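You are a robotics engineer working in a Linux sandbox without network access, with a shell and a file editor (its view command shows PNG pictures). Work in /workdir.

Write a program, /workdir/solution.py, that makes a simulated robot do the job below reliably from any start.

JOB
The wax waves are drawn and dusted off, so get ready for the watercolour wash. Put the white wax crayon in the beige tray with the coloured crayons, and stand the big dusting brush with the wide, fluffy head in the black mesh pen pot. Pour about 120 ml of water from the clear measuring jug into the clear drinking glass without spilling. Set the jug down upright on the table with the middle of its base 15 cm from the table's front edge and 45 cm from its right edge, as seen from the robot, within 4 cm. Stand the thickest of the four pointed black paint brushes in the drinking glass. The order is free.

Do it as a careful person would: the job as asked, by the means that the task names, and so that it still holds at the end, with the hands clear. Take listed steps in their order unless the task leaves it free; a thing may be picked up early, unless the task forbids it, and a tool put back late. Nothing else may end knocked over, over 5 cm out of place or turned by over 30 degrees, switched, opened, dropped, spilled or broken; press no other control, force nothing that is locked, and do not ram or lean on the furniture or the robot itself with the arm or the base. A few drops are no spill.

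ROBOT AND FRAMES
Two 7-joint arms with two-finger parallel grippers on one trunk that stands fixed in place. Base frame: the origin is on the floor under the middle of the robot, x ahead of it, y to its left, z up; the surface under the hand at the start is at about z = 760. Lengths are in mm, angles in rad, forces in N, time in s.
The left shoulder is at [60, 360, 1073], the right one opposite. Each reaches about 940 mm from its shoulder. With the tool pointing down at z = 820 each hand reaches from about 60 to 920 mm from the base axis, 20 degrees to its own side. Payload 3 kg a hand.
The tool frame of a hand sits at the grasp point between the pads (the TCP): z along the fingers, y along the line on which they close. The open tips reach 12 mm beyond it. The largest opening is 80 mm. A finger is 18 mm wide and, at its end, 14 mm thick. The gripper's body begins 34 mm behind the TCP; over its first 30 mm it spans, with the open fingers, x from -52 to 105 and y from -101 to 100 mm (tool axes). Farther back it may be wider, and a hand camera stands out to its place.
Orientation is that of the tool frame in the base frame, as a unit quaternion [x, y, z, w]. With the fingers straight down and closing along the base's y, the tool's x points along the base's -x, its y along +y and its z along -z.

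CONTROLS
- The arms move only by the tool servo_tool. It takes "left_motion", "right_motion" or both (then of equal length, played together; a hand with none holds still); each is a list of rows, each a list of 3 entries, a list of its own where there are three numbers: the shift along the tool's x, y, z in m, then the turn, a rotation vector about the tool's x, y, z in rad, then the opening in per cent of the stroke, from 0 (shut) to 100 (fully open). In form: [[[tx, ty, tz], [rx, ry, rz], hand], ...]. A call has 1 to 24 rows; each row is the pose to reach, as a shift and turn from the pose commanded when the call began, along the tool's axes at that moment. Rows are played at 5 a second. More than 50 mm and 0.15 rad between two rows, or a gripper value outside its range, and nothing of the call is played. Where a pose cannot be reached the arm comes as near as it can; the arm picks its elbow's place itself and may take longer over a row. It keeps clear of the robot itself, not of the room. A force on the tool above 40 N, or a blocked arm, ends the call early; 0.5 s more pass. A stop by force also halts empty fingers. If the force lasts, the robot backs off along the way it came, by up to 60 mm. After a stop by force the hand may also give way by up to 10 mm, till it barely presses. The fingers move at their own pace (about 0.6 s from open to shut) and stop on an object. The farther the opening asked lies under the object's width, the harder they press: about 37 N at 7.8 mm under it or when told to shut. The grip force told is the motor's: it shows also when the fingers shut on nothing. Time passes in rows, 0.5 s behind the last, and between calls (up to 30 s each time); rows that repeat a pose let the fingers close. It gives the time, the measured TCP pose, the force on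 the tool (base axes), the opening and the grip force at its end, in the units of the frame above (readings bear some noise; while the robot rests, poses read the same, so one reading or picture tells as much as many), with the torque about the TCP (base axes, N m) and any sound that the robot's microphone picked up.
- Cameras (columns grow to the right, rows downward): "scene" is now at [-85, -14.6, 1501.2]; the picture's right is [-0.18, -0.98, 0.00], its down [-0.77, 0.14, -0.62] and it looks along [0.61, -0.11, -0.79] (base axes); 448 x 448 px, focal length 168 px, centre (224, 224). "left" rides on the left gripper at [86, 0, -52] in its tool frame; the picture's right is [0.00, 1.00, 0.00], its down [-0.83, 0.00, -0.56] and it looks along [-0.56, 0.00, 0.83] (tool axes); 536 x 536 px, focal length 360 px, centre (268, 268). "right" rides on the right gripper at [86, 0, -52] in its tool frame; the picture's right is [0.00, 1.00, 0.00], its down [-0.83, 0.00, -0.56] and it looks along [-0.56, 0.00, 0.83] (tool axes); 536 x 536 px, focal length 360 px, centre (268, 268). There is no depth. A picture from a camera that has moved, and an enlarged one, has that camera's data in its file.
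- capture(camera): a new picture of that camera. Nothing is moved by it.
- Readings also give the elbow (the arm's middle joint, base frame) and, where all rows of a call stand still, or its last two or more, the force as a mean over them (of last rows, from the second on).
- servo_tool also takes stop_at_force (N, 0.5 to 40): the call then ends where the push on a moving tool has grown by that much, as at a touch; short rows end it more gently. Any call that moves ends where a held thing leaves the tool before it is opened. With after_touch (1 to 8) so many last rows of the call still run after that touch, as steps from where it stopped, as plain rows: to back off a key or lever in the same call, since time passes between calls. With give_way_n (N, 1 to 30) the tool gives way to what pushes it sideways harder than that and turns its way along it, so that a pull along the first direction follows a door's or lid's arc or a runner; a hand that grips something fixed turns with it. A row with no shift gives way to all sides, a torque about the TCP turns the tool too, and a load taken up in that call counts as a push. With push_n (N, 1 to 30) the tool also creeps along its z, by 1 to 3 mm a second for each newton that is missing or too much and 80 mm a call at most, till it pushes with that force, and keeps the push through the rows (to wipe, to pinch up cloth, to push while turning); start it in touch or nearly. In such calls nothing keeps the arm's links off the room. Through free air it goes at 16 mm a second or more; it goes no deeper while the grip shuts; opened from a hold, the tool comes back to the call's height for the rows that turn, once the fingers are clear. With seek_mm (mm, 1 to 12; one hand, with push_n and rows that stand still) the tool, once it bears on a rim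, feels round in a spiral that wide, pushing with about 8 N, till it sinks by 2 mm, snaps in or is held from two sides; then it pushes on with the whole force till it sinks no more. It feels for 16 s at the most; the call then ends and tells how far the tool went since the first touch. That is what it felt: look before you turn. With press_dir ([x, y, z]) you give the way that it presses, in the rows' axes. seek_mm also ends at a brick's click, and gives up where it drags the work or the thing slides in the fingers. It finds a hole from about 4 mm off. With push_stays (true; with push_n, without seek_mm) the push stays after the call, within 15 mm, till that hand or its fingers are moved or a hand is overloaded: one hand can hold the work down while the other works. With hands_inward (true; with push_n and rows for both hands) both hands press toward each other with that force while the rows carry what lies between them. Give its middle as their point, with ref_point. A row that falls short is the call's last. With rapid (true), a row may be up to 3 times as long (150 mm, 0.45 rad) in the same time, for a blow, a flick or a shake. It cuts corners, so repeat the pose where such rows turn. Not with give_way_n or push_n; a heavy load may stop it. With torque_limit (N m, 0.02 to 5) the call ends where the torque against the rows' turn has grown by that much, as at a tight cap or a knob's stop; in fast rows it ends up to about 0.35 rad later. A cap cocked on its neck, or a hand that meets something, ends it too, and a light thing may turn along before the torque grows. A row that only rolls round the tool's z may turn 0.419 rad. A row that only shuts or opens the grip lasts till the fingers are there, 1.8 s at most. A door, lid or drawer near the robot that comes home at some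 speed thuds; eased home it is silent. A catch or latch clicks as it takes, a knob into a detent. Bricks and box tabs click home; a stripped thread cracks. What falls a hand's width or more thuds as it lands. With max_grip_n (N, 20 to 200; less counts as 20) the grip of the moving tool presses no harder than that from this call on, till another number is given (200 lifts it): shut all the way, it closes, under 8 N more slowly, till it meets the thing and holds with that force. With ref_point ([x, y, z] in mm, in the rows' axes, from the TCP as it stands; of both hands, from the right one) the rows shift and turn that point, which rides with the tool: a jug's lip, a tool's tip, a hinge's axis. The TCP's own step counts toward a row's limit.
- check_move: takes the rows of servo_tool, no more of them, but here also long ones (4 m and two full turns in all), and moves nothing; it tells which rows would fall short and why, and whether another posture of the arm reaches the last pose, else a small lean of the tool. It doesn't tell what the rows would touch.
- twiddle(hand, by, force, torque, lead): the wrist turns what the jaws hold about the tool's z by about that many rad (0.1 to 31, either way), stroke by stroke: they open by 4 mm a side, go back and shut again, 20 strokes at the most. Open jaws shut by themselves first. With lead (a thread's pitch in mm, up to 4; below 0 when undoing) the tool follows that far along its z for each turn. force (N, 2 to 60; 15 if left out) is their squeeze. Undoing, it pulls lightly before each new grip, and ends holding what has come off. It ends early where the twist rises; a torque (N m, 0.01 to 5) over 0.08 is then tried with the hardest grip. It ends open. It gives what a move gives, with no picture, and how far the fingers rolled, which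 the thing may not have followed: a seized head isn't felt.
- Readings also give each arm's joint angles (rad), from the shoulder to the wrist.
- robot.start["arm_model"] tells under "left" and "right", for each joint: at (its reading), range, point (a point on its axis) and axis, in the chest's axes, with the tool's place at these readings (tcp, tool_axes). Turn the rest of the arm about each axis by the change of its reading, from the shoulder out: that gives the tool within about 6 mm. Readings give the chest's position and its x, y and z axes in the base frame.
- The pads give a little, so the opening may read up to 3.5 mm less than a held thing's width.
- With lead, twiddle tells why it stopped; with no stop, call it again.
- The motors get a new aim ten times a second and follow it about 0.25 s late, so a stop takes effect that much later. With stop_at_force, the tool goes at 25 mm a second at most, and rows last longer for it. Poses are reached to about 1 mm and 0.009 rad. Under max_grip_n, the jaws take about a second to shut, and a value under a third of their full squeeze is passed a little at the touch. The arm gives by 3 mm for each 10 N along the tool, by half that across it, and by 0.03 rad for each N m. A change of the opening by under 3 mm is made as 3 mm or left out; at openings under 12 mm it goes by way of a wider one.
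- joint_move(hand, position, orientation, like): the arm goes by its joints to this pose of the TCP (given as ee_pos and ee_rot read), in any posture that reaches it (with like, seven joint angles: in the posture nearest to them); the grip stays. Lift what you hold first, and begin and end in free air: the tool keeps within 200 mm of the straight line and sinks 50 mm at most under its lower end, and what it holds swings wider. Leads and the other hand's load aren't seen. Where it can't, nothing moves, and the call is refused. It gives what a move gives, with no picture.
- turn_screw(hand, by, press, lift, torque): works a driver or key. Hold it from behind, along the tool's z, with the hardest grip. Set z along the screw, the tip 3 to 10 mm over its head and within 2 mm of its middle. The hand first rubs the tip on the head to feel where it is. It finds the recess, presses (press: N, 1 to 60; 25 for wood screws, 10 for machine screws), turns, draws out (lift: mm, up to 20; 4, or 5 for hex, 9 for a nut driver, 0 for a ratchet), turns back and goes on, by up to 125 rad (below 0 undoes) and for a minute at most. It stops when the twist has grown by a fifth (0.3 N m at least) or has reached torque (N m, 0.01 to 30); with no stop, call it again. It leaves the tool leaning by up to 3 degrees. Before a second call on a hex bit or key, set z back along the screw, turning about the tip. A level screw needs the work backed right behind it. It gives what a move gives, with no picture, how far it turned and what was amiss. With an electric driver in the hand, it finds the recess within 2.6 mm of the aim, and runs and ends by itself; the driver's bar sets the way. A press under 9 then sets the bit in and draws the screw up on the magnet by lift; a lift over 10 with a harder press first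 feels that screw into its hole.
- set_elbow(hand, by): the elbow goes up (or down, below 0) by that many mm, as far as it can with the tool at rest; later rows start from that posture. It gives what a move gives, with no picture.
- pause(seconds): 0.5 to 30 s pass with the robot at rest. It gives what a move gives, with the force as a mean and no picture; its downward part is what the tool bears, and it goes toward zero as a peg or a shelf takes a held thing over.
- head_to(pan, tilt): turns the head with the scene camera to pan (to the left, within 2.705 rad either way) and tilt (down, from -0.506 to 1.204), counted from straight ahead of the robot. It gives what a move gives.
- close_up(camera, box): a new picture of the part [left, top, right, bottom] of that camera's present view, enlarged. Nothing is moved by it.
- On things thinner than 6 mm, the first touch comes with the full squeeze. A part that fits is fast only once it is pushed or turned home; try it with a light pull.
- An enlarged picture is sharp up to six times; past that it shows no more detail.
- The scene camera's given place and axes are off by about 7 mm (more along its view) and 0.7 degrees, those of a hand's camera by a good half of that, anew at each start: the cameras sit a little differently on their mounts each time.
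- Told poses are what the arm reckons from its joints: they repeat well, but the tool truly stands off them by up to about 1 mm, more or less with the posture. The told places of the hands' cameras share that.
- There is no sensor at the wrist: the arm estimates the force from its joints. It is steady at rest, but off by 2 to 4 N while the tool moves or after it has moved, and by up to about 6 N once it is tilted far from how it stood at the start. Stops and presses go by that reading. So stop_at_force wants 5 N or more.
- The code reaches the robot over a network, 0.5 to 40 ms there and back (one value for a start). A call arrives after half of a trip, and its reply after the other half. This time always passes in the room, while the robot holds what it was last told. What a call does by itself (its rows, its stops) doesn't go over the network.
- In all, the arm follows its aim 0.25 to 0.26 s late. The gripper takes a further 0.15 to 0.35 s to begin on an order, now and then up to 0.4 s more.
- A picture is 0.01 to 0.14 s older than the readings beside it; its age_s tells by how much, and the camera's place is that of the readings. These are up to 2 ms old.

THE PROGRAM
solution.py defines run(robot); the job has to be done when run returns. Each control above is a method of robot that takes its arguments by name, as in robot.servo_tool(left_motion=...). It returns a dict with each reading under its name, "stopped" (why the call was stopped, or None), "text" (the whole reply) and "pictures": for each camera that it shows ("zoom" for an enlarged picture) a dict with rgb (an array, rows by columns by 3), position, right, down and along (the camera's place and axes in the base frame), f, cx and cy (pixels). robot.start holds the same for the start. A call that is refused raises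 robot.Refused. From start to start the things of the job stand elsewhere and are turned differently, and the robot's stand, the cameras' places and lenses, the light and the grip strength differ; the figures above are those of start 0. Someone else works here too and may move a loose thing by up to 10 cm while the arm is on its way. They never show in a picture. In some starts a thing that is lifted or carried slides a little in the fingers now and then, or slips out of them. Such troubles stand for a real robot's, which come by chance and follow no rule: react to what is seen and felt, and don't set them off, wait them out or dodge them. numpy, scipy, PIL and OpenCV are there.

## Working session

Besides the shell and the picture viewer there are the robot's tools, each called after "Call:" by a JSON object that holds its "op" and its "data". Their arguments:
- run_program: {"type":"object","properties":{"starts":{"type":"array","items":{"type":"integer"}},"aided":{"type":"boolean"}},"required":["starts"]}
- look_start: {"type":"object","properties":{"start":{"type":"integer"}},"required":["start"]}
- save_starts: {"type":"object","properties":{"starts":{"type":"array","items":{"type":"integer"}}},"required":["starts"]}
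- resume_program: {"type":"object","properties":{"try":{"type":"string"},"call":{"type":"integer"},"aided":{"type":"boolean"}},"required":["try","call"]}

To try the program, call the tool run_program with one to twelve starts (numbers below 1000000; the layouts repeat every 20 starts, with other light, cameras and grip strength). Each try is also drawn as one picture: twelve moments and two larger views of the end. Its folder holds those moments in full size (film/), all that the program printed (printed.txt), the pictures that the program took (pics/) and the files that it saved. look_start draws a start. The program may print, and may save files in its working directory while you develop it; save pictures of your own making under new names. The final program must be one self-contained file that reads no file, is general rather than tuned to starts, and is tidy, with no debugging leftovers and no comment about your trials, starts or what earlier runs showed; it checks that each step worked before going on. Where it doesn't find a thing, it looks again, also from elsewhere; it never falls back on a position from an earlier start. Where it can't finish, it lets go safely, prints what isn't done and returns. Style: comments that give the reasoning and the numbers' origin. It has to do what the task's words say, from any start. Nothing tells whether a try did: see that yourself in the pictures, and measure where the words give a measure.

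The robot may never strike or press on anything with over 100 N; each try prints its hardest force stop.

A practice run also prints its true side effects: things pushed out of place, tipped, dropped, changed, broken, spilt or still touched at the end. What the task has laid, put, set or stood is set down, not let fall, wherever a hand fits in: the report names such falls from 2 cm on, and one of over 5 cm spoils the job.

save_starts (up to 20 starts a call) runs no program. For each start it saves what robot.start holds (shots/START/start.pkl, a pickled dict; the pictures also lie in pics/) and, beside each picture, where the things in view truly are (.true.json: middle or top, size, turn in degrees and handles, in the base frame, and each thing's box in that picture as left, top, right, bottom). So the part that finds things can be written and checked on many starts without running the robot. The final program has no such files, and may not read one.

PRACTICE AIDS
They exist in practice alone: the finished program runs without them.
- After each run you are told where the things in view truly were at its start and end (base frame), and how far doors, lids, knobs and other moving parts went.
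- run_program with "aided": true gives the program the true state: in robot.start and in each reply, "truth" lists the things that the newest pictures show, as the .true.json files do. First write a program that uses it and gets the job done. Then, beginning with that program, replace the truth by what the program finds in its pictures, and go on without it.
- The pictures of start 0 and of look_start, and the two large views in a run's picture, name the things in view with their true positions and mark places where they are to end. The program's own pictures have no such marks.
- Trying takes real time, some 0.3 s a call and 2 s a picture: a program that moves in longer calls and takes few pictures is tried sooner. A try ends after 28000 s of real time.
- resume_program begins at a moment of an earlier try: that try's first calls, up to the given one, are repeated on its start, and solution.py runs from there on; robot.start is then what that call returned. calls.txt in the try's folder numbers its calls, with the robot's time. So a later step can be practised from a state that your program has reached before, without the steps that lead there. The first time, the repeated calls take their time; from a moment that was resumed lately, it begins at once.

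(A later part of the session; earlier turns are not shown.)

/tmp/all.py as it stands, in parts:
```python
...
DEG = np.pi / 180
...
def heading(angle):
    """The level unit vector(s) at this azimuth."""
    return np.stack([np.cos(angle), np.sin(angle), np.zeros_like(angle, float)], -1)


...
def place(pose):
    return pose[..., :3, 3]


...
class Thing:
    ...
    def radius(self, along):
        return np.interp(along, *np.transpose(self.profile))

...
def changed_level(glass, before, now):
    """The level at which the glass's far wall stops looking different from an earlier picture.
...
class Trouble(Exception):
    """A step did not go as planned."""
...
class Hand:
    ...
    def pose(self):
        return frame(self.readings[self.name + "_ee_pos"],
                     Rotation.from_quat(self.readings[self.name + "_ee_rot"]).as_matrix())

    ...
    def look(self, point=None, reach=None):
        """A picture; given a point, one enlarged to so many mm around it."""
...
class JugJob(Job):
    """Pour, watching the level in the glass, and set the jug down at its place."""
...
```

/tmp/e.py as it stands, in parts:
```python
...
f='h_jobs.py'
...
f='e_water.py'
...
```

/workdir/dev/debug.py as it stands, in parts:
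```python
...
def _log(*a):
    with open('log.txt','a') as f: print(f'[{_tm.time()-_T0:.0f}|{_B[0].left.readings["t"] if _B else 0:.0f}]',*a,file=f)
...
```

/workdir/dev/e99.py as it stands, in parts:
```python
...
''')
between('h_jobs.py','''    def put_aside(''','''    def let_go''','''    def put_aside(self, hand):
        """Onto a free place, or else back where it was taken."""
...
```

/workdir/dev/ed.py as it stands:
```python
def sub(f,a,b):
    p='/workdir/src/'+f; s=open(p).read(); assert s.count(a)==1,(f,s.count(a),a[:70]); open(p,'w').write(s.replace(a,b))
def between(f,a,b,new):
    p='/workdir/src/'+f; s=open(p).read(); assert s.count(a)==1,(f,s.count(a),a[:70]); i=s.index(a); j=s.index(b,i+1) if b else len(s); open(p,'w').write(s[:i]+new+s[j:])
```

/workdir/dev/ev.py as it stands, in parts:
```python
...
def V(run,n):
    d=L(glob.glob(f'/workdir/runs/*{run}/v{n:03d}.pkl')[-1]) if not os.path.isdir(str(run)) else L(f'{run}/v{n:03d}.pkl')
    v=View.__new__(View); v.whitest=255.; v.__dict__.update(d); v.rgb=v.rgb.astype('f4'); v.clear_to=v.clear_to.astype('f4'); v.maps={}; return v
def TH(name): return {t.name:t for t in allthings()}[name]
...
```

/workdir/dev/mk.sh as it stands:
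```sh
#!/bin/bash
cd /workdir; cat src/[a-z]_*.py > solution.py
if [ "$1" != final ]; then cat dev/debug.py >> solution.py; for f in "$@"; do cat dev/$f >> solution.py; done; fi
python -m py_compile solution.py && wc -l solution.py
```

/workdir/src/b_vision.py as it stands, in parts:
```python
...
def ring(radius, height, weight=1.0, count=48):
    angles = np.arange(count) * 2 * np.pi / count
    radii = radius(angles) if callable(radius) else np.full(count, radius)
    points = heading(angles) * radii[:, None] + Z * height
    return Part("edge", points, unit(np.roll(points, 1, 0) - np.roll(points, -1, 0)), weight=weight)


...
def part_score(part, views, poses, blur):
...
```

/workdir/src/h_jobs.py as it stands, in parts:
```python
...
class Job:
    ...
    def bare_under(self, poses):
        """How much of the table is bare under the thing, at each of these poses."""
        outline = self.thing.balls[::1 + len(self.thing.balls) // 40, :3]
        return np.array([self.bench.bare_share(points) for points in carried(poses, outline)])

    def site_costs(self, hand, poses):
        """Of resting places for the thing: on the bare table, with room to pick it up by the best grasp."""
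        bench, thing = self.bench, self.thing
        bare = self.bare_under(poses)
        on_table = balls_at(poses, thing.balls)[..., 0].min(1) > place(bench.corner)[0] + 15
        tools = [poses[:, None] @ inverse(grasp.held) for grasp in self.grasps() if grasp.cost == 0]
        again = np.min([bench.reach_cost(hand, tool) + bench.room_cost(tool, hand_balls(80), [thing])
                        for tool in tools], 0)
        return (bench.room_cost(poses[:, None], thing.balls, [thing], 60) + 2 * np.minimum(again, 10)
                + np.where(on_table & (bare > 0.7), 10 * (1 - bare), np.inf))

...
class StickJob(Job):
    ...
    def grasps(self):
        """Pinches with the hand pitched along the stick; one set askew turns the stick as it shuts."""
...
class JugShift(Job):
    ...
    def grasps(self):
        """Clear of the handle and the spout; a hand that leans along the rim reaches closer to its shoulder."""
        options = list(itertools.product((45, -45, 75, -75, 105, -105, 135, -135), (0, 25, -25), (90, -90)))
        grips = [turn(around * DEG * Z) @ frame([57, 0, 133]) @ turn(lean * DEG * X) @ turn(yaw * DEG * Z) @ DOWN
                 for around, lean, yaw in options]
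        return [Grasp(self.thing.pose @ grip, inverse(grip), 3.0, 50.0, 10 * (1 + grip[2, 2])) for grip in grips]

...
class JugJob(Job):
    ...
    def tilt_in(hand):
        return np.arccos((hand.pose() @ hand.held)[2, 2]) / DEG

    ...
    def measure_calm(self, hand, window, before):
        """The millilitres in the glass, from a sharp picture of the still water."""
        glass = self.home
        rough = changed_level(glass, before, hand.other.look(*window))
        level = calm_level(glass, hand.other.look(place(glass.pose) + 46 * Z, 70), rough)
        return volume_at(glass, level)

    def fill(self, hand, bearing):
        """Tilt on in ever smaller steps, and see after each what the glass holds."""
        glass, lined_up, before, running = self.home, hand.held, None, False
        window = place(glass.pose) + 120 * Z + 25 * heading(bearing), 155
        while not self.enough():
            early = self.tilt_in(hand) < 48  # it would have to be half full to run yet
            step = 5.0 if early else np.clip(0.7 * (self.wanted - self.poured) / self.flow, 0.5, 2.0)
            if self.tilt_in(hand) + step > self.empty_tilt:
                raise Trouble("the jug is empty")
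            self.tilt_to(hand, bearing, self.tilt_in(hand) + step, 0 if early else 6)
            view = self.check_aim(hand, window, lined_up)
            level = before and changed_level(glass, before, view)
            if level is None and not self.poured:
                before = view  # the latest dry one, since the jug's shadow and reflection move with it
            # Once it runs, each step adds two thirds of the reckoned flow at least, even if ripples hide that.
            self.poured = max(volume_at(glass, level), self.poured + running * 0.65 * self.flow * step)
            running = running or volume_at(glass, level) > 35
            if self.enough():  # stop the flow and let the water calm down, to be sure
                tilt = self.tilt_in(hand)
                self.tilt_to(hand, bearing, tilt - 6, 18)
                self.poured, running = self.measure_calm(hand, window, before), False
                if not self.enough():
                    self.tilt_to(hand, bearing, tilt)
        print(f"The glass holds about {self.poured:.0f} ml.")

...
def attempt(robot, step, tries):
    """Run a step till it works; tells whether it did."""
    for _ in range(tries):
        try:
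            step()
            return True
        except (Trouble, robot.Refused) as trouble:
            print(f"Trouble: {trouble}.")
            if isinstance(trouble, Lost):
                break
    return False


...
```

```bash
cd /workdir/dev; cp ../solution.py v034.py; cat water.py; python water.py 034; for r in ../runs/034_*; do echo $r; grep -E "TROUBLE|standing|calm|end " $r/log.txt; grep "spot white" $r/log.txt | tail -1; done
```

```text
"""python water.py 020: the last calm close-up of each try, with ticks for 100/120/140 ml; and the last standing views"""
from ev import *
import re
ims=[]
for d in sorted(glob.glob(f'/workdir/runs/{sys.argv[1]}_*')):
    log=open(d+'/log.txt').read(); m=re.findall(r'level (\d+) .*\n.*calm (\S+) (\S+)',log)
    if not m: print(d,'no calm'); continue
    v=V(d,int(m[-1][0])+1); g=TH('glass'); g.pose=v.poses['glass']
    im=np.ascontiguousarray((255*(v.rgb/255)**.7).astype('u1')[:,:,::-1]); a0=azimuth(place(v.told)-place(g.pose))
    ls=np.arange(12,80,.1)
    for ml,c in ((100,(255,128,0)),(120,(0,255,0)),(140,(0,0,255))):
        l=np.interp(ml,[volume_at(g,x) for x in ls],ls)
        for a in (-100,-90,-80,-30,0,30,80,90,100,180):
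            p=v.project((place(g.pose)+heading(a0+a*DEG)*g.radius(l)+Z*l)[None])[0][0]; cv2.circle(im,tuple(int(round(x)) for x in p),2,c,-1)
    im=cv2.resize(im[::-1,::-1],(400,400),interpolation=cv2.INTER_AREA); cv2.putText(im,d.split('start')[-1]+f' {volume_at(g,float(m[-1][2])):.0f}',(5,20),0,.7,(0,255,255),2); ims.append(im)
mont(ims,4)
../runs/034_start252
[382|184] standing [20] True 0.7 (567.1,437.3,850.3 y-177 t58)
[917|284] calm 45.5 46.5
[1047|361] TROUBLE the thick paint brush slipped out of the fingers
[1197|462] standing [58] True 1.05 (416.2,131.5,861.5 y-23 t51)
[1215|478] end 377 MB 68
[266|115] spot white crayon [13] True (467.2,368.2,767.0 y46 t0) same 0.90 other 0.79
../runs/034_start253
[376|176] standing [20] True 0.7 (510.6,366.1,849.2 y178 t57)
[444|217] TROUBLE the jug slipped out of the fingers
[942|304] calm 44.0 45.75
[1141|416] standing [55] True 1.04 (413.5,-28.0,858.4 y-26 t50)
[1168|438] end 378 MB 64
[275|113] spot white crayon [13] True (474.5,143.2,767.0 y158 t0) same 0.95 other 0.79
../runs/034_start256
[404|194] standing [20] True 0.69 (577.8,265.1,837.7 y135 t47)
[955|310] calm 43.5 44.5
[1120|408] standing [54] True 1.0 (419.9,-67.4,854.6 y-16 t49)
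[1147|430] end 375 MB 65
[296|128] spot white crayon [13] True (411.6,254.2,767.0 y-128 t0) same 0.92 other 0.77
../runs/034_start257
[397|190] standing [20] True 0.78 (569.3,330.0,848.7 y166 t58)
[922|300] calm 45.0 46.0
[1140|436] standing [56] True 1.05 (491.4,-89.1,854.6 y-18 t49)
[1164|459] end 377 MB 67
[295|127] spot white crayon [13] True (484.8,254.3,767.0 y-126 t0) same 0.93 other 0.75
../runs/034_start258
[389|199] standing [20] True 0.65 (566.8,327.9,847.6 y159 t56)
[921|298] calm 43.5 43.5
[977|307] calm 45.0 45.0
[1115|390] TROUBLE the thick paint brush has been moved
[1233|467] standing [63] True 0.99 (440.2,15.3,857.4 y-9 t51)
[1259|489] end 380 MB 68
[272|124] spot white crayon [13] True (453.6,419.9,767.0 y-52 t0) same 0.93 other 0.79
../runs/034_start259
[371|180] standing [20] True 0.84 (558.0,375.8,848.9 y179 t59)
[875|276] calm 46.0 47.25
[1059|372] standing [51] True 1.04 (437.5,60.1,858.2 y-18 t50)
[1087|394] end 374 MB 58
[266|114] spot white crayon [13] True (510.3,195.3,767.0 y62 t0) same 0.93 other 0.8
../runs/034_start263
[430|192] standing [20] True 0.59 (515.5,257.4,847.0 y157 t54)
[966|299] calm 42.5 44.0
[1149|406] standing [53] True 1.05 (439.0,-45.4,861.2 y-6 t52)
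[1174|426] end 379 MB 63
[298|118] spot white crayon [13] True (353.8,243.6,767.0 y-17 t0) same 0.94 other 0.79
../runs/034_start266
[388|185] standing [20] True 0.84 (522.5,291.0,846.6 y177 t57)
[904|286] calm 45.0 46.25
[1088|393] standing [51] True 1.04 (457.1,-63.6,854.7 y-17 t49)
[1115|416] end 379 MB 62
[269|113] spot white crayon [13] True (477.0,154.8,767.0 y133 t0) same 0.96 other 0.79
```

View /tmp/m.png

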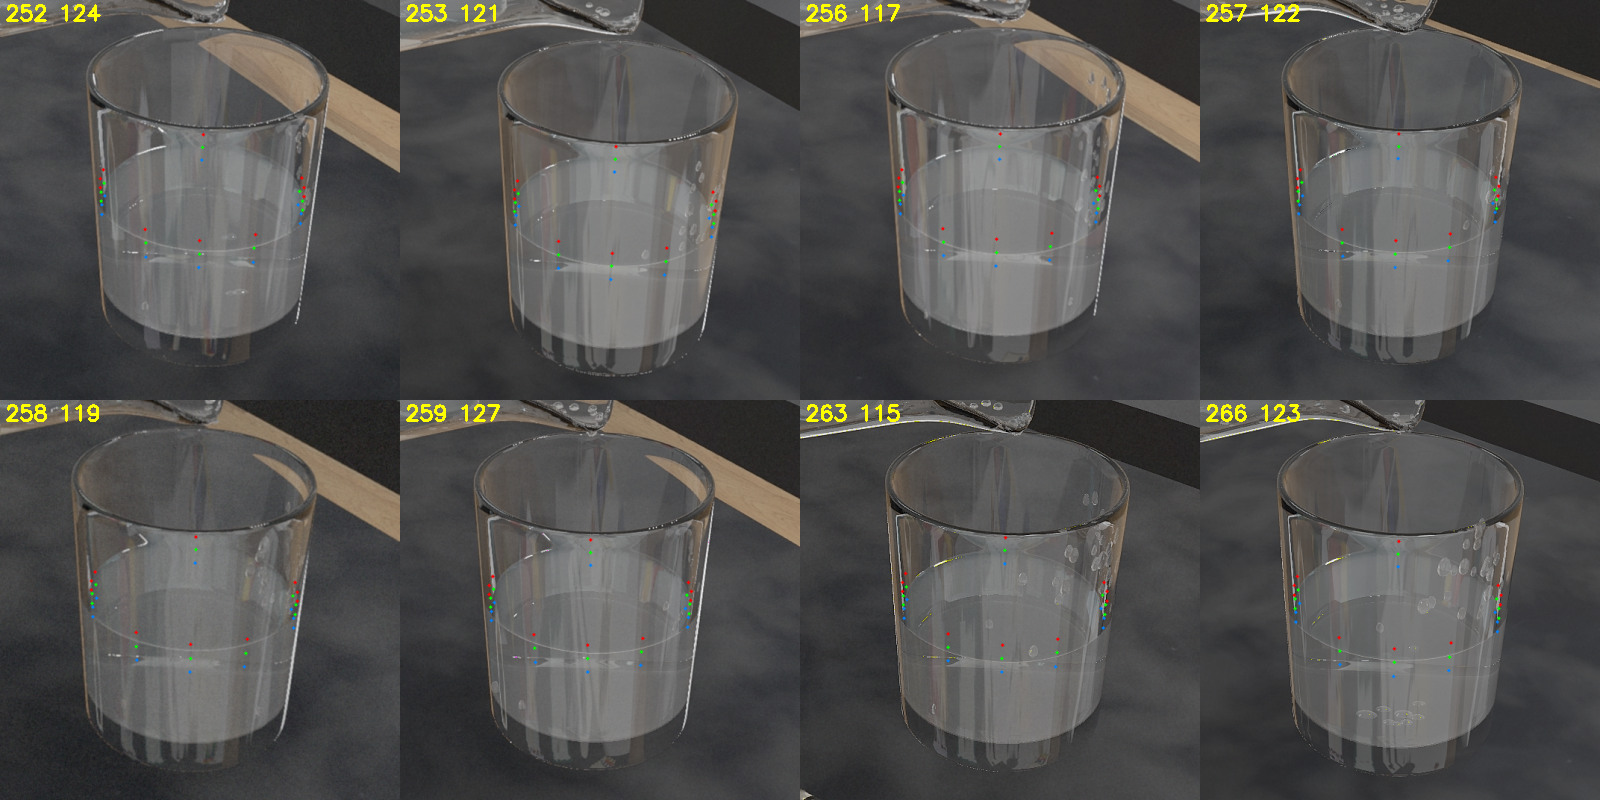

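```bash
cd /workdir/dev; cat > t62.py <<'E'
from ev import *
import re
E_=[]
for d in sorted(glob.glob('/workdir/runs/02[0458]_*')+glob.glob('/workdir/runs/03*')):
    log=open(d+'/log.txt').read()
    for m in re.findall(r'level (\d+) .*\n.*calm (\S+) (\S+)',log):
        v=V(d,int(m[0])+1); g=TH('glass'); g.pose=v.poses['glass']
        levels=np.arange(16,85,.25)
        marks=np.array([part_score(ring(g.radius(l), l), [v], g.pose[None], 0.4)[0] for l in levels])
        t=float(m[2]); near=np.abs(levels-t)<3
        E_.append((levels[marks.argmax()]-t,marks[near].max(),marks[~near].max(),levels[~near][marks[~near].argmax()]))
        if abs(E_[-1][0])>1: print(d,E_[-1])
E_=np.array(E_); print(len(E_)); print(np.percentile(E_,[0,10,50,90,100],axis=0))
E
python t62.py; ls x*.py; cat x6.py | head -40
```

```text
/workdir/runs/020_start119 (np.float64(2.25), np.float64(0.2726210277424367), np.float64(0.20743869564213635), np.float64(47.5))
/workdir/runs/025_start208 (np.float64(1.75), np.float64(0.24850363571934264), np.float64(0.19598101910483198), np.float64(45.5))
/workdir/runs/025_start208 (np.float64(1.25), np.float64(0.2539066271481873), np.float64(0.11339421660962012), np.float64(48.5))
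/workdir/runs/034_start258 (np.float64(2.75), np.float64(0.15981226461410517), np.float64(0.15494076568020845), np.float64(46.5))
/workdir/runs/034_start258 (np.float64(3.25), np.float64(0.13985669057780767), np.float64(0.14586249264078227), np.float64(48.25))
75
[[ 0.    0.14  0.07 25.5 ]
 [ 0.    0.25  0.09 41.95]
 [ 0.    0.34  0.12 53.5 ]
 [ 0.15  0.46  0.18 55.25]
 [ 3.25  0.55  0.31 58.  ]]
x1.py
x2.py
x3.py
x4.py
x5.py
x6.py
_SEED=400
def _inject_into_cup(rng):
    f=Job.set_down; done=[]
    def set_down(j,h,path,window=None):
        if isinstance(j,BrushJob) and window and j not in done:
            done.append(j); s=rng.uniform(0,1.3)
            if s>.3: h.feel_toward(raised(path[1],43*(1.3-s)-10))
            _log('INJECT cup',j.thing.name,_ps(h.pose()@h.held)); h.asked_opening=h.width+30; h.follow([h.pose()]*5); h.move(raised(h.pose(),30)); h.asked_opening=0; h.follow([h.pose()]*6)
        return f(j,h,path,window)
    Job.set_down=set_down
def _scenario(k,rng,robot,b,c,d,j,p):
    j.poured=0.; _inject_into_cup(rng); return [d,j,p]
```

```bash
cd /workdir/dev; python - <<'E'
from ed import *
sub('h_jobs.py','''        glass, lined_up, before, running = self.home, hand.held, None, False
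        window = place(glass.pose) + 120 * Z + 25 * heading(bearing), 155
''','''        glass, lined_up, running = self.home, hand.held, False
        window = place(glass.pose) + 120 * Z + 25 * heading(bearing), 155
        before = hand.other.look(*window)
        if self.poured:  # a pour was broken off, and its last step went unmeasured
            self.poured = max(self.poured, self.measure_calm(hand, window, before))
''')
sub('h_jobs.py','level = before and changed_level(glass, before, view)','level = changed_level(glass, before, view)')
sub('h_jobs.py','return np.arccos((hand.pose() @ hand.held)[2, 2]) / DEG','return np.arccos(min(1, (hand.pose() @ hand.held)[2, 2])) / DEG')
sub('h_jobs.py','''        bench, thing = self.bench, self.thing
        bare = self.bare_under(poses)
''','''        bench, thing, grasps = self.bench, self.thing, self.grasps()
        bare, least = self.bare_under(poses), min(grasp.cost for grasp in grasps)
''')
sub('h_jobs.py','for grasp in self.grasps() if grasp.cost == 0]','for grasp in grasps if grasp.cost == least]')
sub('h_jobs.py','''        except (Trouble, robot.Refused) as trouble:
''','''        except (Trouble, robot.Refused, ValueError, cv2.error) as trouble:  # the last two: a fit that degenerates
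''')
E
awk 'length>120' ../src/*.py; cat x1.py; echo ------; cat x5.py
```

```text
def run(robot):
    b=Bench(robot); h=b.right; h.asked_opening=0
    def go(tag,d,step):
        h.readings.update(robot.servo_tool(**h.rows(straight(h.pose(),frame(d)@h.pose(),step))))
        q=h.readings
        print(tag,d,step,round(q['t'],1),q['right_ee_pos'],q['right_opening'],q['right_ft_force'],q['stopped'])
        return h.opening()>10
    go('lift',(0,0,12),4.) and b.park(b.left) and go('up',(0,0,120),8.)
    print(h.readings['text'][-200:])
------
_SEED=0
def _scenario(k,rng,robot,b,c,d,j,p):
    hand,i=j.approach(j.places); j.look_before_grasp(hand); g=j.grasps()[i]; tool=g.tool
    side=azimuth(tool[:3,0])+np.pi
    b.aim(hand.other,place(tool),(330,400,480),(15,25),lambda x:4*np.sin(x-side)**2,keep_from=[tool])
    hand.move(raised(tool,HOVER)); hand.feel_toward(raised(tool,4))
    for dz in range(0,-14,-2):
        hand.follow([raised(tool,dz)]*4); f=hand.readings[hand.name+'_ft_force']; print(dz,round(hand.pose()[2,3]-760,1),f)
        if abs(f[2])>7: break
    for dz in (0,12,16,19,22,25):
        hand.move(raised(tool,dz),5.); hand.set_opening(0); o=hand.opening()
        try:
            hand.move(raised(tool,dz+6),2.); hand.follow([hand.pose()]*12)
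        except Trouble as e: print(e)
        hand.other.look(place(tool),70)
        print('slide',dz,o,hand.opening(),hand.readings[hand.name+'_finger_force'],hand.readings[hand.name+'_ft_force'],_N[0]-1)
        lost=hand.opening()<40
        if not lost: hand.move(raised(tool,dz),2.)
        hand.set_opening(80)
        if lost: break
    hand.move(raised(tool,HOVER),10.)
    return []
```

```bash
cd /workdir/dev; grep -n "broken off\|least\]\|cv2.error\|min(1, (hand" ../src/h_jobs.py; grep -l "_scenario" *.py; echo ----; cat x2.py; echo ----; cat x3.py | head -50
```

```text
264:        tools = [poses[:, None] @ inverse(grasp.held) for grasp in grasps if grasp.cost == least]
652:        return np.arccos(min(1, (hand.pose() @ hand.held)[2, 2])) / DEG
682:        if self.poured:  # a pour was broken off, and its last step went unmeasured
762:        except (Trouble, robot.Refused, ValueError, cv2.error) as trouble:  # the last two: a fit that degenerates
x3.py
x4.py
x5.py
x6.py
----

def run(robot):
    b=Bench(robot); h=b.right; b.park(b.left); b.park(h)
    print(h.arm.limits.round(2).tolist())
    sh=h.arm.points[0]
    for d in (290,270,250,230,210,190,170):
        out=''
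        for bearing in (-20,20):
            for yaw in (90,135,180,225,270,0):
                p=frame(sh*[1,1,0]+heading(bearing*DEG)*d+Z*876)@turn((yaw+bearing)*DEG*Z)@DOWN
                rows,_=b.route(h,raised(p,80),170)
                out+=' '+'-+'[h.can_follow(rows,[raised(p,40),p])]
            q,m=h.arm.solve(p[None]); out+=f' j4 {q[0,3]:.2f} m{m[0]:.2f} |'
        print(d,out)
    for d in (290,260,240,220,200):
        p=frame(sh*[1,1,0]+heading(-20*DEG)*d+Z*876)@turn(250*DEG*Z)@DOWN
        rows,_=b.route(h,p,0 if d<290 else 170)
        if d in (220,200): print(robot.check_move(**h.rows([p]))['text'][:500])
        try: h.follow(rows)
        except Trouble as e: print(e)
        print(d,h.joints().round(2),h.readings['right_elbow'],np.round(apart(h.pose(),p),2))
----

def _which(robot):
    for k in range(20):
        s=_pk.load(open(f'/workdir/shots/{k}/start.pkl','rb'))
        if np.allclose(s['left_ee_pos'],robot.start['left_ee_pos'],atol=1.5) and np.allclose(s['right_ee_pos'],robot.start['right_ee_pos'],atol=1.5): return k
def _inject_slips(names,rng,lo=.3,hi=1.):
    f=Hand.follow; todo=list(names)
    def follow(h,poses,**o):
        if h.load is not None and h.load.name in todo and len(poses)>18:
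            todo.remove(h.load.name); r=int(len(poses)*rng.uniform(lo,hi)); f(h,poses[:r])
            _log('INJECT slip',h.load.name,_ps(h.pose()@h.held)); h.asked_opening=h.width+14; f(h,[h.pose()]*5); h.asked_opening=0
            return f(h,[h.pose()]*6) and f(h,poses[r:])
        return f(h,poses,**o)
    Hand.follow=follow
def _inject_shift(names,rng):
    t=Job.take; todo=list(names)
    def take(j,h,g):
        if j.thing.name in todo:
            todo.remove(j.thing.name); s=rng.choice([-1,1])*rng.uniform(25,50); d=frame(j.thing.pose[:3,0]*[1,1,0]*s)
            _log('INJECT shift',j.thing.name,s); j.thing.pose=d@j.thing.pose; g=replace(g,tool=d@g.tool)
        return t(j,h,g)
    Job.take=take
def _x(robot):
    k=_which(robot); rng=np.random.default_rng(k+_SEED); b=Bench(robot); look_round(b,3)
    c,d,j,p=CrayonJob(b,b.crayon,b.tray),DusterJob(b,b.duster,b.pot),JugJob(b),PaintBrushJob(b,b.brush,b.glass); j.poured=120
    jobs=_scenario(k,rng,robot,b,c,d,j,p)
    again=[x for x in jobs if not carry_out(robot,x)]; print('undone',[x.title for x in again if not carry_out(robot,x)])
    for h in (b.left,b.right): attempt(robot,lambda:b.park(h),2)
_run=_x
```

```bash
cd /workdir/dev; cat > x7.py <<'E'
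_SEED=700
def _scenario(k,rng,robot,b,c,d,j,p):
    j.poured=0.; f=JugJob.check_aim; at=[{0:1,1:30,2:60,3:85}[k%4]]
    def check_aim(s,h,w,l):
        if at and s.poured>=at[0]:
            at.pop(); _log('INJECT break',s.poured); raise Trouble('injected break')
        return f(s,h,w,l)
    JugJob.check_aim=check_aim
    return [j]
E
./mk.sh x3.py x7.py
```

```text
2083 solution.py
```

Call:
{"op": "run_program", "data": {"starts": [200,201,202,203,205,210], "aided": true}}

```text
start 200: the program ran to its end; ended at 0 s after 0 calls; force stops 0; side effects: none; picture: runs/035_start200/film.png
truly, at the start (base frame, mm): white wax crayon middle [786.0, 155.0, 768.0], turned 93.0 degrees; crayon tray top [469.0, 221.0, 762.0], turned 151.0 degrees; soft dusting brush middle [346.0, 239.0, 770.0], turned -92.0 degrees; pen pot top [590.0, 390.0, 764.0], turned -90.0 degrees; measuring jug middle [465.0, -300.0, 832.0], turned -87.0 degrees; brush glass middle [434.0, 66.0, 806.0], turned -30.0 degrees; front of the craft table top [455.0, 100.0, 760.0], turned -90.0 degrees; thick paint brush middle [632.0, 86.0, 766.0], turned 81.0 degrees; brush glass top [434.0, 66.0, 772.0], turned -30.0 degrees; mixing flap middle [668.0, -71.0, 771.0], turned to 180.0 degrees (shut 0.0, open 180.0); pen pot middle [590.0, 390.0, 809.0], turned -90.0 degrees; brown paint pan middle [705.0, -127.0, 766.0], turned -101.0 degrees; dark indigo paint pan middle [708.0, -111.0, 766.0], turned -101.0 degrees; pink paint pan middle [711.0, -95.0, 766.0], turned -101.0 degrees; orange pan of yellow paint middle [715.0, -73.0, 766.0], turned -101.0 degrees; dark violet paint pan middle [719.0, -54.0, 766.0], turned -101.0 degrees
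truly, at the end (base frame, mm): white wax crayon middle [786.0, 155.0, 768.0], turned 93.0 degrees; crayon tray top [469.0, 221.0, 762.0], turned 151.0 degrees; soft dusting brush middle [346.0, 239.0, 770.0], turned -92.0 degrees; pen pot top [590.0, 390.0, 764.0], turned -90.0 degrees; measuring jug middle [465.0, -300.0, 832.0], turned -87.0 degrees; brush glass middle [434.0, 66.0, 806.0], turned -30.0 degrees; front of the craft table top [455.0, 100.0, 760.0], turned -90.0 degrees; thick paint brush middle [632.0, 86.0, 766.0], turned 81.0 degrees; brush glass top [434.0, 66.0, 772.0], turned -30.0 degrees; mixing flap middle [668.0, -71.0, 771.0], turned to 180.0 degrees (shut 0.0, open 180.0); pen pot middle [590.0, 390.0, 809.0], turned -90.0 degrees; brown paint pan middle [705.0, -127.0, 766.0], turned -101.0 degrees; dark indigo paint pan middle [708.0, -111.0, 766.0], turned -101.0 degrees; pink paint pan middle [711.0, -95.0, 766.0], turned -101.0 degrees; orange pan of yellow paint middle [715.0, -73.0, 766.0], turned -101.0 degrees; dark violet paint pan middle [719.0, -54.0, 766.0], turned -101.0 degrees
truly, parts that move: mixing flap turns from 0 (shut) to 180 (open) degrees: 180 at the start, 180 to 180 on the way, 180 at the end
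CRASH TypeError("unsupported operand type(s) for +: 'NoneType' and 'int'")

start 201: the program ran to its end; ended at 0 s after 0 calls; force stops 0; side effects: none; picture: runs/035_start201/film.png
truly, at the start (base frame, mm): white wax crayon middle [736.0, 105.0, 768.0], turned 93.0 degrees; crayon tray top [394.0, 397.0, 762.0], turned -124.0 degrees; soft dusting brush middle [313.0, -13.0, 770.0], turned 112.0 degrees; pen pot top [540.0, 340.0, 764.0], turned -90.0 degrees; measuring jug middle [383.0, -194.0, 832.0], turned 5.0 degrees; brush glass middle [388.0, 224.0, 806.0], turned 85.0 degrees; front of the craft table top [405.0, 50.0, 760.0], turned -90.0 degrees; thick paint brush middle [535.0, 38.0, 766.0], turned -74.0 degrees; pen pot middle [540.0, 340.0, 809.0], turned -90.0 degrees; fine paint brush middle [672.0, 273.0, 763.0], turned 4.0 degrees; blue wax crayon middle [411.0, 421.0, 766.0], turned -33.0 degrees; red wax crayon middle [417.0, 431.0, 766.0], turned -34.0 degrees; green wax crayon middle [404.0, 412.0, 766.0], turned -34.0 degrees; orange wax crayon middle [423.0, 440.0, 766.0], turned -33.0 degrees; yellow wax crayon middle [430.0, 450.0, 766.0], turned -34.0 degrees; crayon tray middle [394.0, 397.0, 769.0], turned -124.0 degrees
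truly, at the end (base frame, mm): white wax crayon middle [736.0, 105.0, 768.0], turned 93.0 degrees; crayon tray top [394.0, 397.0, 762.0], turned -124.0 degrees; soft dusting brush middle [313.0, -13.0, 770.0], turned 112.0 degrees; pen pot top [540.0, 340.0, 764.0], turned -90.0 degrees; measuring jug middle [383.0, -194.0, 832.0], turned 5.0 degrees; brush glass middle [388.0, 224.0, 806.0], turned 85.0 degrees; front of the craft table top [405.0, 50.0, 760.0], turned -90.0 degrees; thick paint brush middle [535.0, 38.0, 766.0], turned -74.0 degrees; pen pot middle [540.0, 340.0, 809.0], turned -90.0 degrees; fine paint brush middle [672.0, 273.0, 763.0], turned 4.0 degrees; blue wax crayon middle [411.0, 421.0, 766.0], turned -33.0 degrees; red wax crayon middle [417.0, 431.0, 766.0], turned -34.0 degrees; green wax crayon middle [404.0, 412.0, 766.0], turned -34.0 degrees; orange wax crayon middle [423.0, 440.0, 766.0], turned -33.0 degrees; yellow wax crayon middle [430.0, 450.0, 766.0], turned -34.0 degrees; crayon tray middle [394.0, 397.0, 769.0], turned -124.0 degrees
CRASH TypeError("unsupported operand type(s) for +: 'NoneType' and 'int'")

start 202: the program ran to its end; ended at 0 s after 0 calls; force stops 0; side effects: none; picture: runs/035_start202/film.png
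truly, at the start (base frame, mm): white wax crayon middle [786.0, 105.0, 768.0], turned 93.0 degrees; crayon tray top [510.0, 157.0, 762.0], turned -79.0 degrees; soft dusting brush middle [381.0, 286.0, 770.0], turned 91.0 degrees; pen pot top [590.0, 340.0, 764.0], turned -90.0 degrees; measuring jug middle [502.0, -167.0, 832.0], turned -113.0 degrees; brush glass middle [354.0, 86.0, 806.0], turned -6.0 degrees; front of the craft table top [455.0, 50.0, 760.0], turned -90.0 degrees; thick paint brush middle [605.0, 130.0, 766.0], turned 86.0 degrees; brush glass top [354.0, 86.0, 772.0], turned -6.0 degrees; mixing flap middle [668.0, -121.0, 771.0], turned to 180.0 degrees (shut 0.0, open 180.0); brown paint pan middle [705.0, -177.0, 766.0], turned -101.0 degrees; dark indigo paint pan middle [708.0, -161.0, 766.0], turned -101.0 degrees; pink paint pan middle [711.0, -145.0, 766.0], turned -101.0 degrees; orange pan of yellow paint middle [715.0, -123.0, 766.0], turned -101.0 degrees; dark violet paint pan middle [719.0, -104.0, 766.0], turned -101.0 degrees; crimson paint pan middle [723.0, -83.0, 766.0], turned -101.0 degrees
truly, at the end (base frame, mm): white wax crayon middle [786.0, 105.0, 768.0], turned 93.0 degrees; crayon tray top [510.0, 157.0, 762.0], turned -79.0 degrees; soft dusting brush middle [381.0, 286.0, 770.0], turned 91.0 degrees; pen pot top [590.0, 340.0, 764.0], turned -90.0 degrees; measuring jug middle [502.0, -167.0, 832.0], turned -113.0 degrees; brush glass middle [354.0, 86.0, 806.0], turned -6.0 degrees; front of the craft table top [455.0, 50.0, 760.0], turned -90.0 degrees; thick paint brush middle [605.0, 130.0, 766.0], turned 86.0 degrees; brush glass top [354.0, 86.0, 772.0], turned -6.0 degrees; mixing flap middle [668.0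, -121.0, 771.0], turned to 180.0 degrees (shut 0.0, open 180.0); brown paint pan middle [705.0, -177.0, 766.0], turned -101.0 degrees; dark indigo paint pan middle [708.0, -161.0, 766.0], turned -101.0 degrees; pink paint pan middle [711.0, -145.0, 766.0], turned -101.0 degrees; orange pan of yellow paint middle [715.0, -123.0, 766.0], turned -101.0 degrees; dark violet paint pan middle [719.0, -104.0, 766.0], turned -101.0 degrees; crimson paint pan middle [723.0, -83.0, 766.0], turned -101.0 degrees
truly, parts that move: mixing flap turns from 0 (shut) to 180 (open) degrees: 180 at the start, 180 to 180 on the way, 180 at the end
CRASH TypeError("unsupported operand type(s) for +: 'NoneType' and 'int'")

start 203: the program ran to its end; ended at 0 s after 0 calls; force stops 0; side effects: none; picture: runs/035_start203/film.png
truly, at the start (base frame, mm): white wax crayon middle [736.0, 5.0, 768.0], turned 93.0 degrees; crayon tray top [344.0, 272.0, 762.0], turned -69.0 degrees; soft dusting brush middle [347.0, -41.0, 770.0], turned 68.0 degrees; pen pot top [528.0, 253.0, 764.0], turned -165.0 degrees; measuring jug middle [393.0, -295.0, 832.0], turned 72.0 degrees; brush glass middle [477.0, -46.0, 806.0], turned 32.0 degrees; front of the craft table top [405.0, -50.0, 760.0], turned -90.0 degrees; thick paint brush middle [562.0, -9.0, 766.0], turned -86.0 degrees; pen pot middle [528.0, 253.0, 809.0], turned -165.0 degrees; fine paint brush middle [672.0, 173.0, 763.0], turned 4.0 degrees; thin paint brush middle [692.0, 165.0, 764.0], turned 7.0 degrees; medium paint brush middle [701.0, 184.0, 765.0], turned 0.0 degrees; mixing flap middle [618.0, -221.0, 771.0], turned to 180.0 degrees (shut 0.0, open 180.0); narrow brush towel middle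 [711.0, 178.0, 760.0], its own corners [[596.0, 216.0, 760.0], [598.0, 136.0, 760.0], [827.0, 141.0, 762.0], [825.0, 220.0, 761.0]], 100% lying open; brown paint pan middle [655.0, -277.0, 766.0], turned -101.0 degrees; dark indigo paint pan middle [658.0, -261.0, 766.0], turned -101.0 degrees
truly, at the end (base frame, mm): white wax crayon middle [736.0, 5.0, 768.0], turned 93.0 degrees; crayon tray top [344.0, 272.0, 762.0], turned -69.0 degrees; soft dusting brush middle [347.0, -41.0, 770.0], turned 68.0 degrees; pen pot top [528.0, 253.0, 764.0], turned -165.0 degrees; measuring jug middle [393.0, -295.0, 832.0], turned 72.0 degrees; brush glass middle [477.0, -46.0, 806.0], turned 32.0 degrees; front of the craft table top [405.0, -50.0, 760.0], turned -90.0 degrees; thick paint brush middle [562.0, -9.0, 766.0], turned -86.0 degrees; pen pot middle [528.0, 253.0, 809.0], turned -165.0 degrees; fine paint brush middle [672.0, 173.0, 763.0], turned 4.0 degrees; thin paint brush middle [692.0, 165.0, 764.0], turned 7.0 degrees; medium paint brush middle [701.0, 184.0, 765.0], turned 0.0 degrees; mixing flap middle [618.0, -221.0, 771.0], turned to 180.0 degrees (shut 0.0, open 180.0); narrow brush towel middle [711.0, 178.0, 760.0], its own corners [[596.0, 216.0, 760.0], [598.0, 136.0, 760.0], [827.0, 141.0, 762.0], [825.0, 220.0, 761.0]], 100% lying open; brown paint pan middle [655.0, -277.0, 766.0], turned -101.0 degrees; dark indigo paint pan middle [658.0, -261.0, 766.0], turned -101.0 degrees
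truly, parts that move: mixing flap turns from 0 (shut) to 180 (open) degrees: 180 at the start, 180 to 180 on the way, 180 at the end
CRASH TypeError("unsupported operand type(s) for +: 'NoneType' and 'int'")

start 205: the program ran to its end; ended at 0 s after 0 calls; force stops 0; side effects: none; picture: runs/035_start205/film.png
truly, at the start (base frame, mm): white wax crayon middle [786.0, 5.0, 768.0], turned 93.0 degrees; crayon tray top [447.0, 237.0, 762.0], turned 66.0 degrees; soft dusting brush middle [362.0, 15.0, 770.0], turned 104.0 degrees; pen pot top [590.0, 240.0, 764.0], turned -90.0 degrees; measuring jug middle [413.0, -336.0, 832.0], turned -39.0 degrees; brush glass middle [481.0, -13.0, 806.0], turned 151.0 degrees; front of the craft table top [455.0, -50.0, 760.0], turned -90.0 degrees; thick paint brush middle [603.0, -34.0, 766.0], turned 75.0 degrees; pen pot middle [590.0, 240.0, 809.0], turned -90.0 degrees; mixing flap middle [668.0, -221.0, 771.0], turned to 180.0 degrees (shut 0.0, open 180.0); brown paint pan middle [705.0, -277.0, 766.0], turned -101.0 degrees; green wax crayon middle [440.0, 221.0, 766.0], turned 156.0 degrees; blue wax crayon middle [435.0, 210.0, 766.0], turned 158.0 degrees; crayon tray middle [447.0, 237.0, 769.0], turned 66.0 degrees; dark indigo paint pan middle [708.0, -261.0, 766.0], turned -101.0 degrees; red wax crayon middle [431.0, 199.0, 766.0], turned 156.0 degrees
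truly, at the end (base frame, mm): white wax crayon middle [786.0, 5.0, 768.0], turned 93.0 degrees; crayon tray top [447.0, 237.0, 762.0], turned 66.0 degrees; soft dusting brush middle [362.0, 15.0, 770.0], turned 104.0 degrees; pen pot top [590.0, 240.0, 764.0], turned -90.0 degrees; measuring jug middle [413.0, -336.0, 832.0], turned -39.0 degrees; brush glass middle [481.0, -13.0, 806.0], turned 151.0 degrees; front of the craft table top [455.0, -50.0, 760.0], turned -90.0 degrees; thick paint brush middle [603.0, -34.0, 766.0], turned 75.0 degrees; pen pot middle [590.0, 240.0, 809.0], turned -90.0 degrees; mixing flap middle [668.0, -221.0, 771.0], turned to 180.0 degrees (shut 0.0, open 180.0); brown paint pan middle [705.0, -277.0, 766.0], turned -101.0 degrees; green wax crayon middle [440.0, 221.0, 766.0], turned 156.0 degrees; blue wax crayon middle [435.0, 210.0, 766.0], turned 158.0 degrees; crayon tray middle [447.0, 237.0, 769.0], turned 66.0 degrees; dark indigo paint pan middle [708.0, -261.0, 766.0], turned -101.0 degrees; red wax crayon middle [431.0, 199.0, 766.0], turned 156.0 degrees
truly, parts that move: mixing flap turns from 0 (shut) to 180 (open) degrees: 180 at the start, 180 to 180 on the way, 180 at the end
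CRASH TypeError("unsupported operand type(s) for +: 'NoneType' and 'int'")

start 210: the program ran to its end; ended at 0 s after 0 calls; force stops 0; side effects: none; picture: runs/035_start210/film.png
truly, at the start (base frame, mm): white wax crayon middle [786.0, 155.0, 768.0], turned 93.0 degrees; crayon tray top [460.0, 413.0, 762.0], turned 109.0 degrees; soft dusting brush middle [386.0, 35.0, 770.0], turned -94.0 degrees; pen pot top [590.0, 390.0, 764.0], turned -90.0 degrees; measuring jug middle [527.0, -133.0, 832.0], turned 87.0 degrees; brush glass middle [543.0, 170.0, 806.0], turned 17.0 degrees; front of the craft table top [455.0, 100.0, 760.0], turned -90.0 degrees; thick paint brush middle [620.0, 199.0, 766.0], turned -90.0 degrees; pen pot middle [590.0, 390.0, 809.0], turned -90.0 degrees; red wax crayon middle [474.0, 374.0, 766.0], turned -161.0 degrees; orange wax crayon middle [477.0, 363.0, 766.0], turned -160.0 degrees; blue wax crayon middle [470.0, 385.0, 766.0], turned -160.0 degrees; yellow wax crayon middle [481.0, 352.0, 766.0], turned -161.0 degrees; green wax crayon middle [466.0, 396.0, 766.0], turned -161.0 degrees; mixing flap middle [668.0, -71.0, 771.0], turned to 180.0 degrees (shut 0.0, open 180.0); crayon tray middle [460.0, 413.0, 769.0], turned 109.0 degrees
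truly, at the end (base frame, mm): white wax crayon middle [786.0, 155.0, 768.0], turned 93.0 degrees; crayon tray top [460.0, 413.0, 762.0], turned 109.0 degrees; soft dusting brush middle [386.0, 35.0, 770.0], turned -94.0 degrees; pen pot top [590.0, 390.0, 764.0], turned -90.0 degrees; measuring jug middle [527.0, -133.0, 832.0], turned 87.0 degrees; brush glass middle [543.0, 170.0, 806.0], turned 17.0 degrees; front of the craft table top [455.0, 100.0, 760.0], turned -90.0 degrees; thick paint brush middle [620.0, 199.0, 766.0], turned -90.0 degrees; pen pot middle [590.0, 390.0, 809.0], turned -90.0 degrees; red wax crayon middle [474.0, 374.0, 766.0], turned -161.0 degrees; orange wax crayon middle [477.0, 363.0, 766.0], turned -160.0 degrees; blue wax crayon middle [470.0, 385.0, 766.0], turned -160.0 degrees; yellow wax crayon middle [481.0, 352.0, 766.0], turned -161.0 degrees; green wax crayon middle [466.0, 396.0, 766.0], turned -161.0 degrees; mixing flap middle [668.0, -71.0, 771.0], turned to 180.0 degrees (shut 0.0, open 180.0); crayon tray middle [460.0, 413.0, 769.0], turned 109.0 degrees
truly, parts that move: mixing flap turns from 0 (shut) to 180 (open) degrees: 180 at the start, 180 to 180 on the way, 180 at the end
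CRASH TypeError("unsupported operand type(s) for +: 'NoneType' and 'int'")
```

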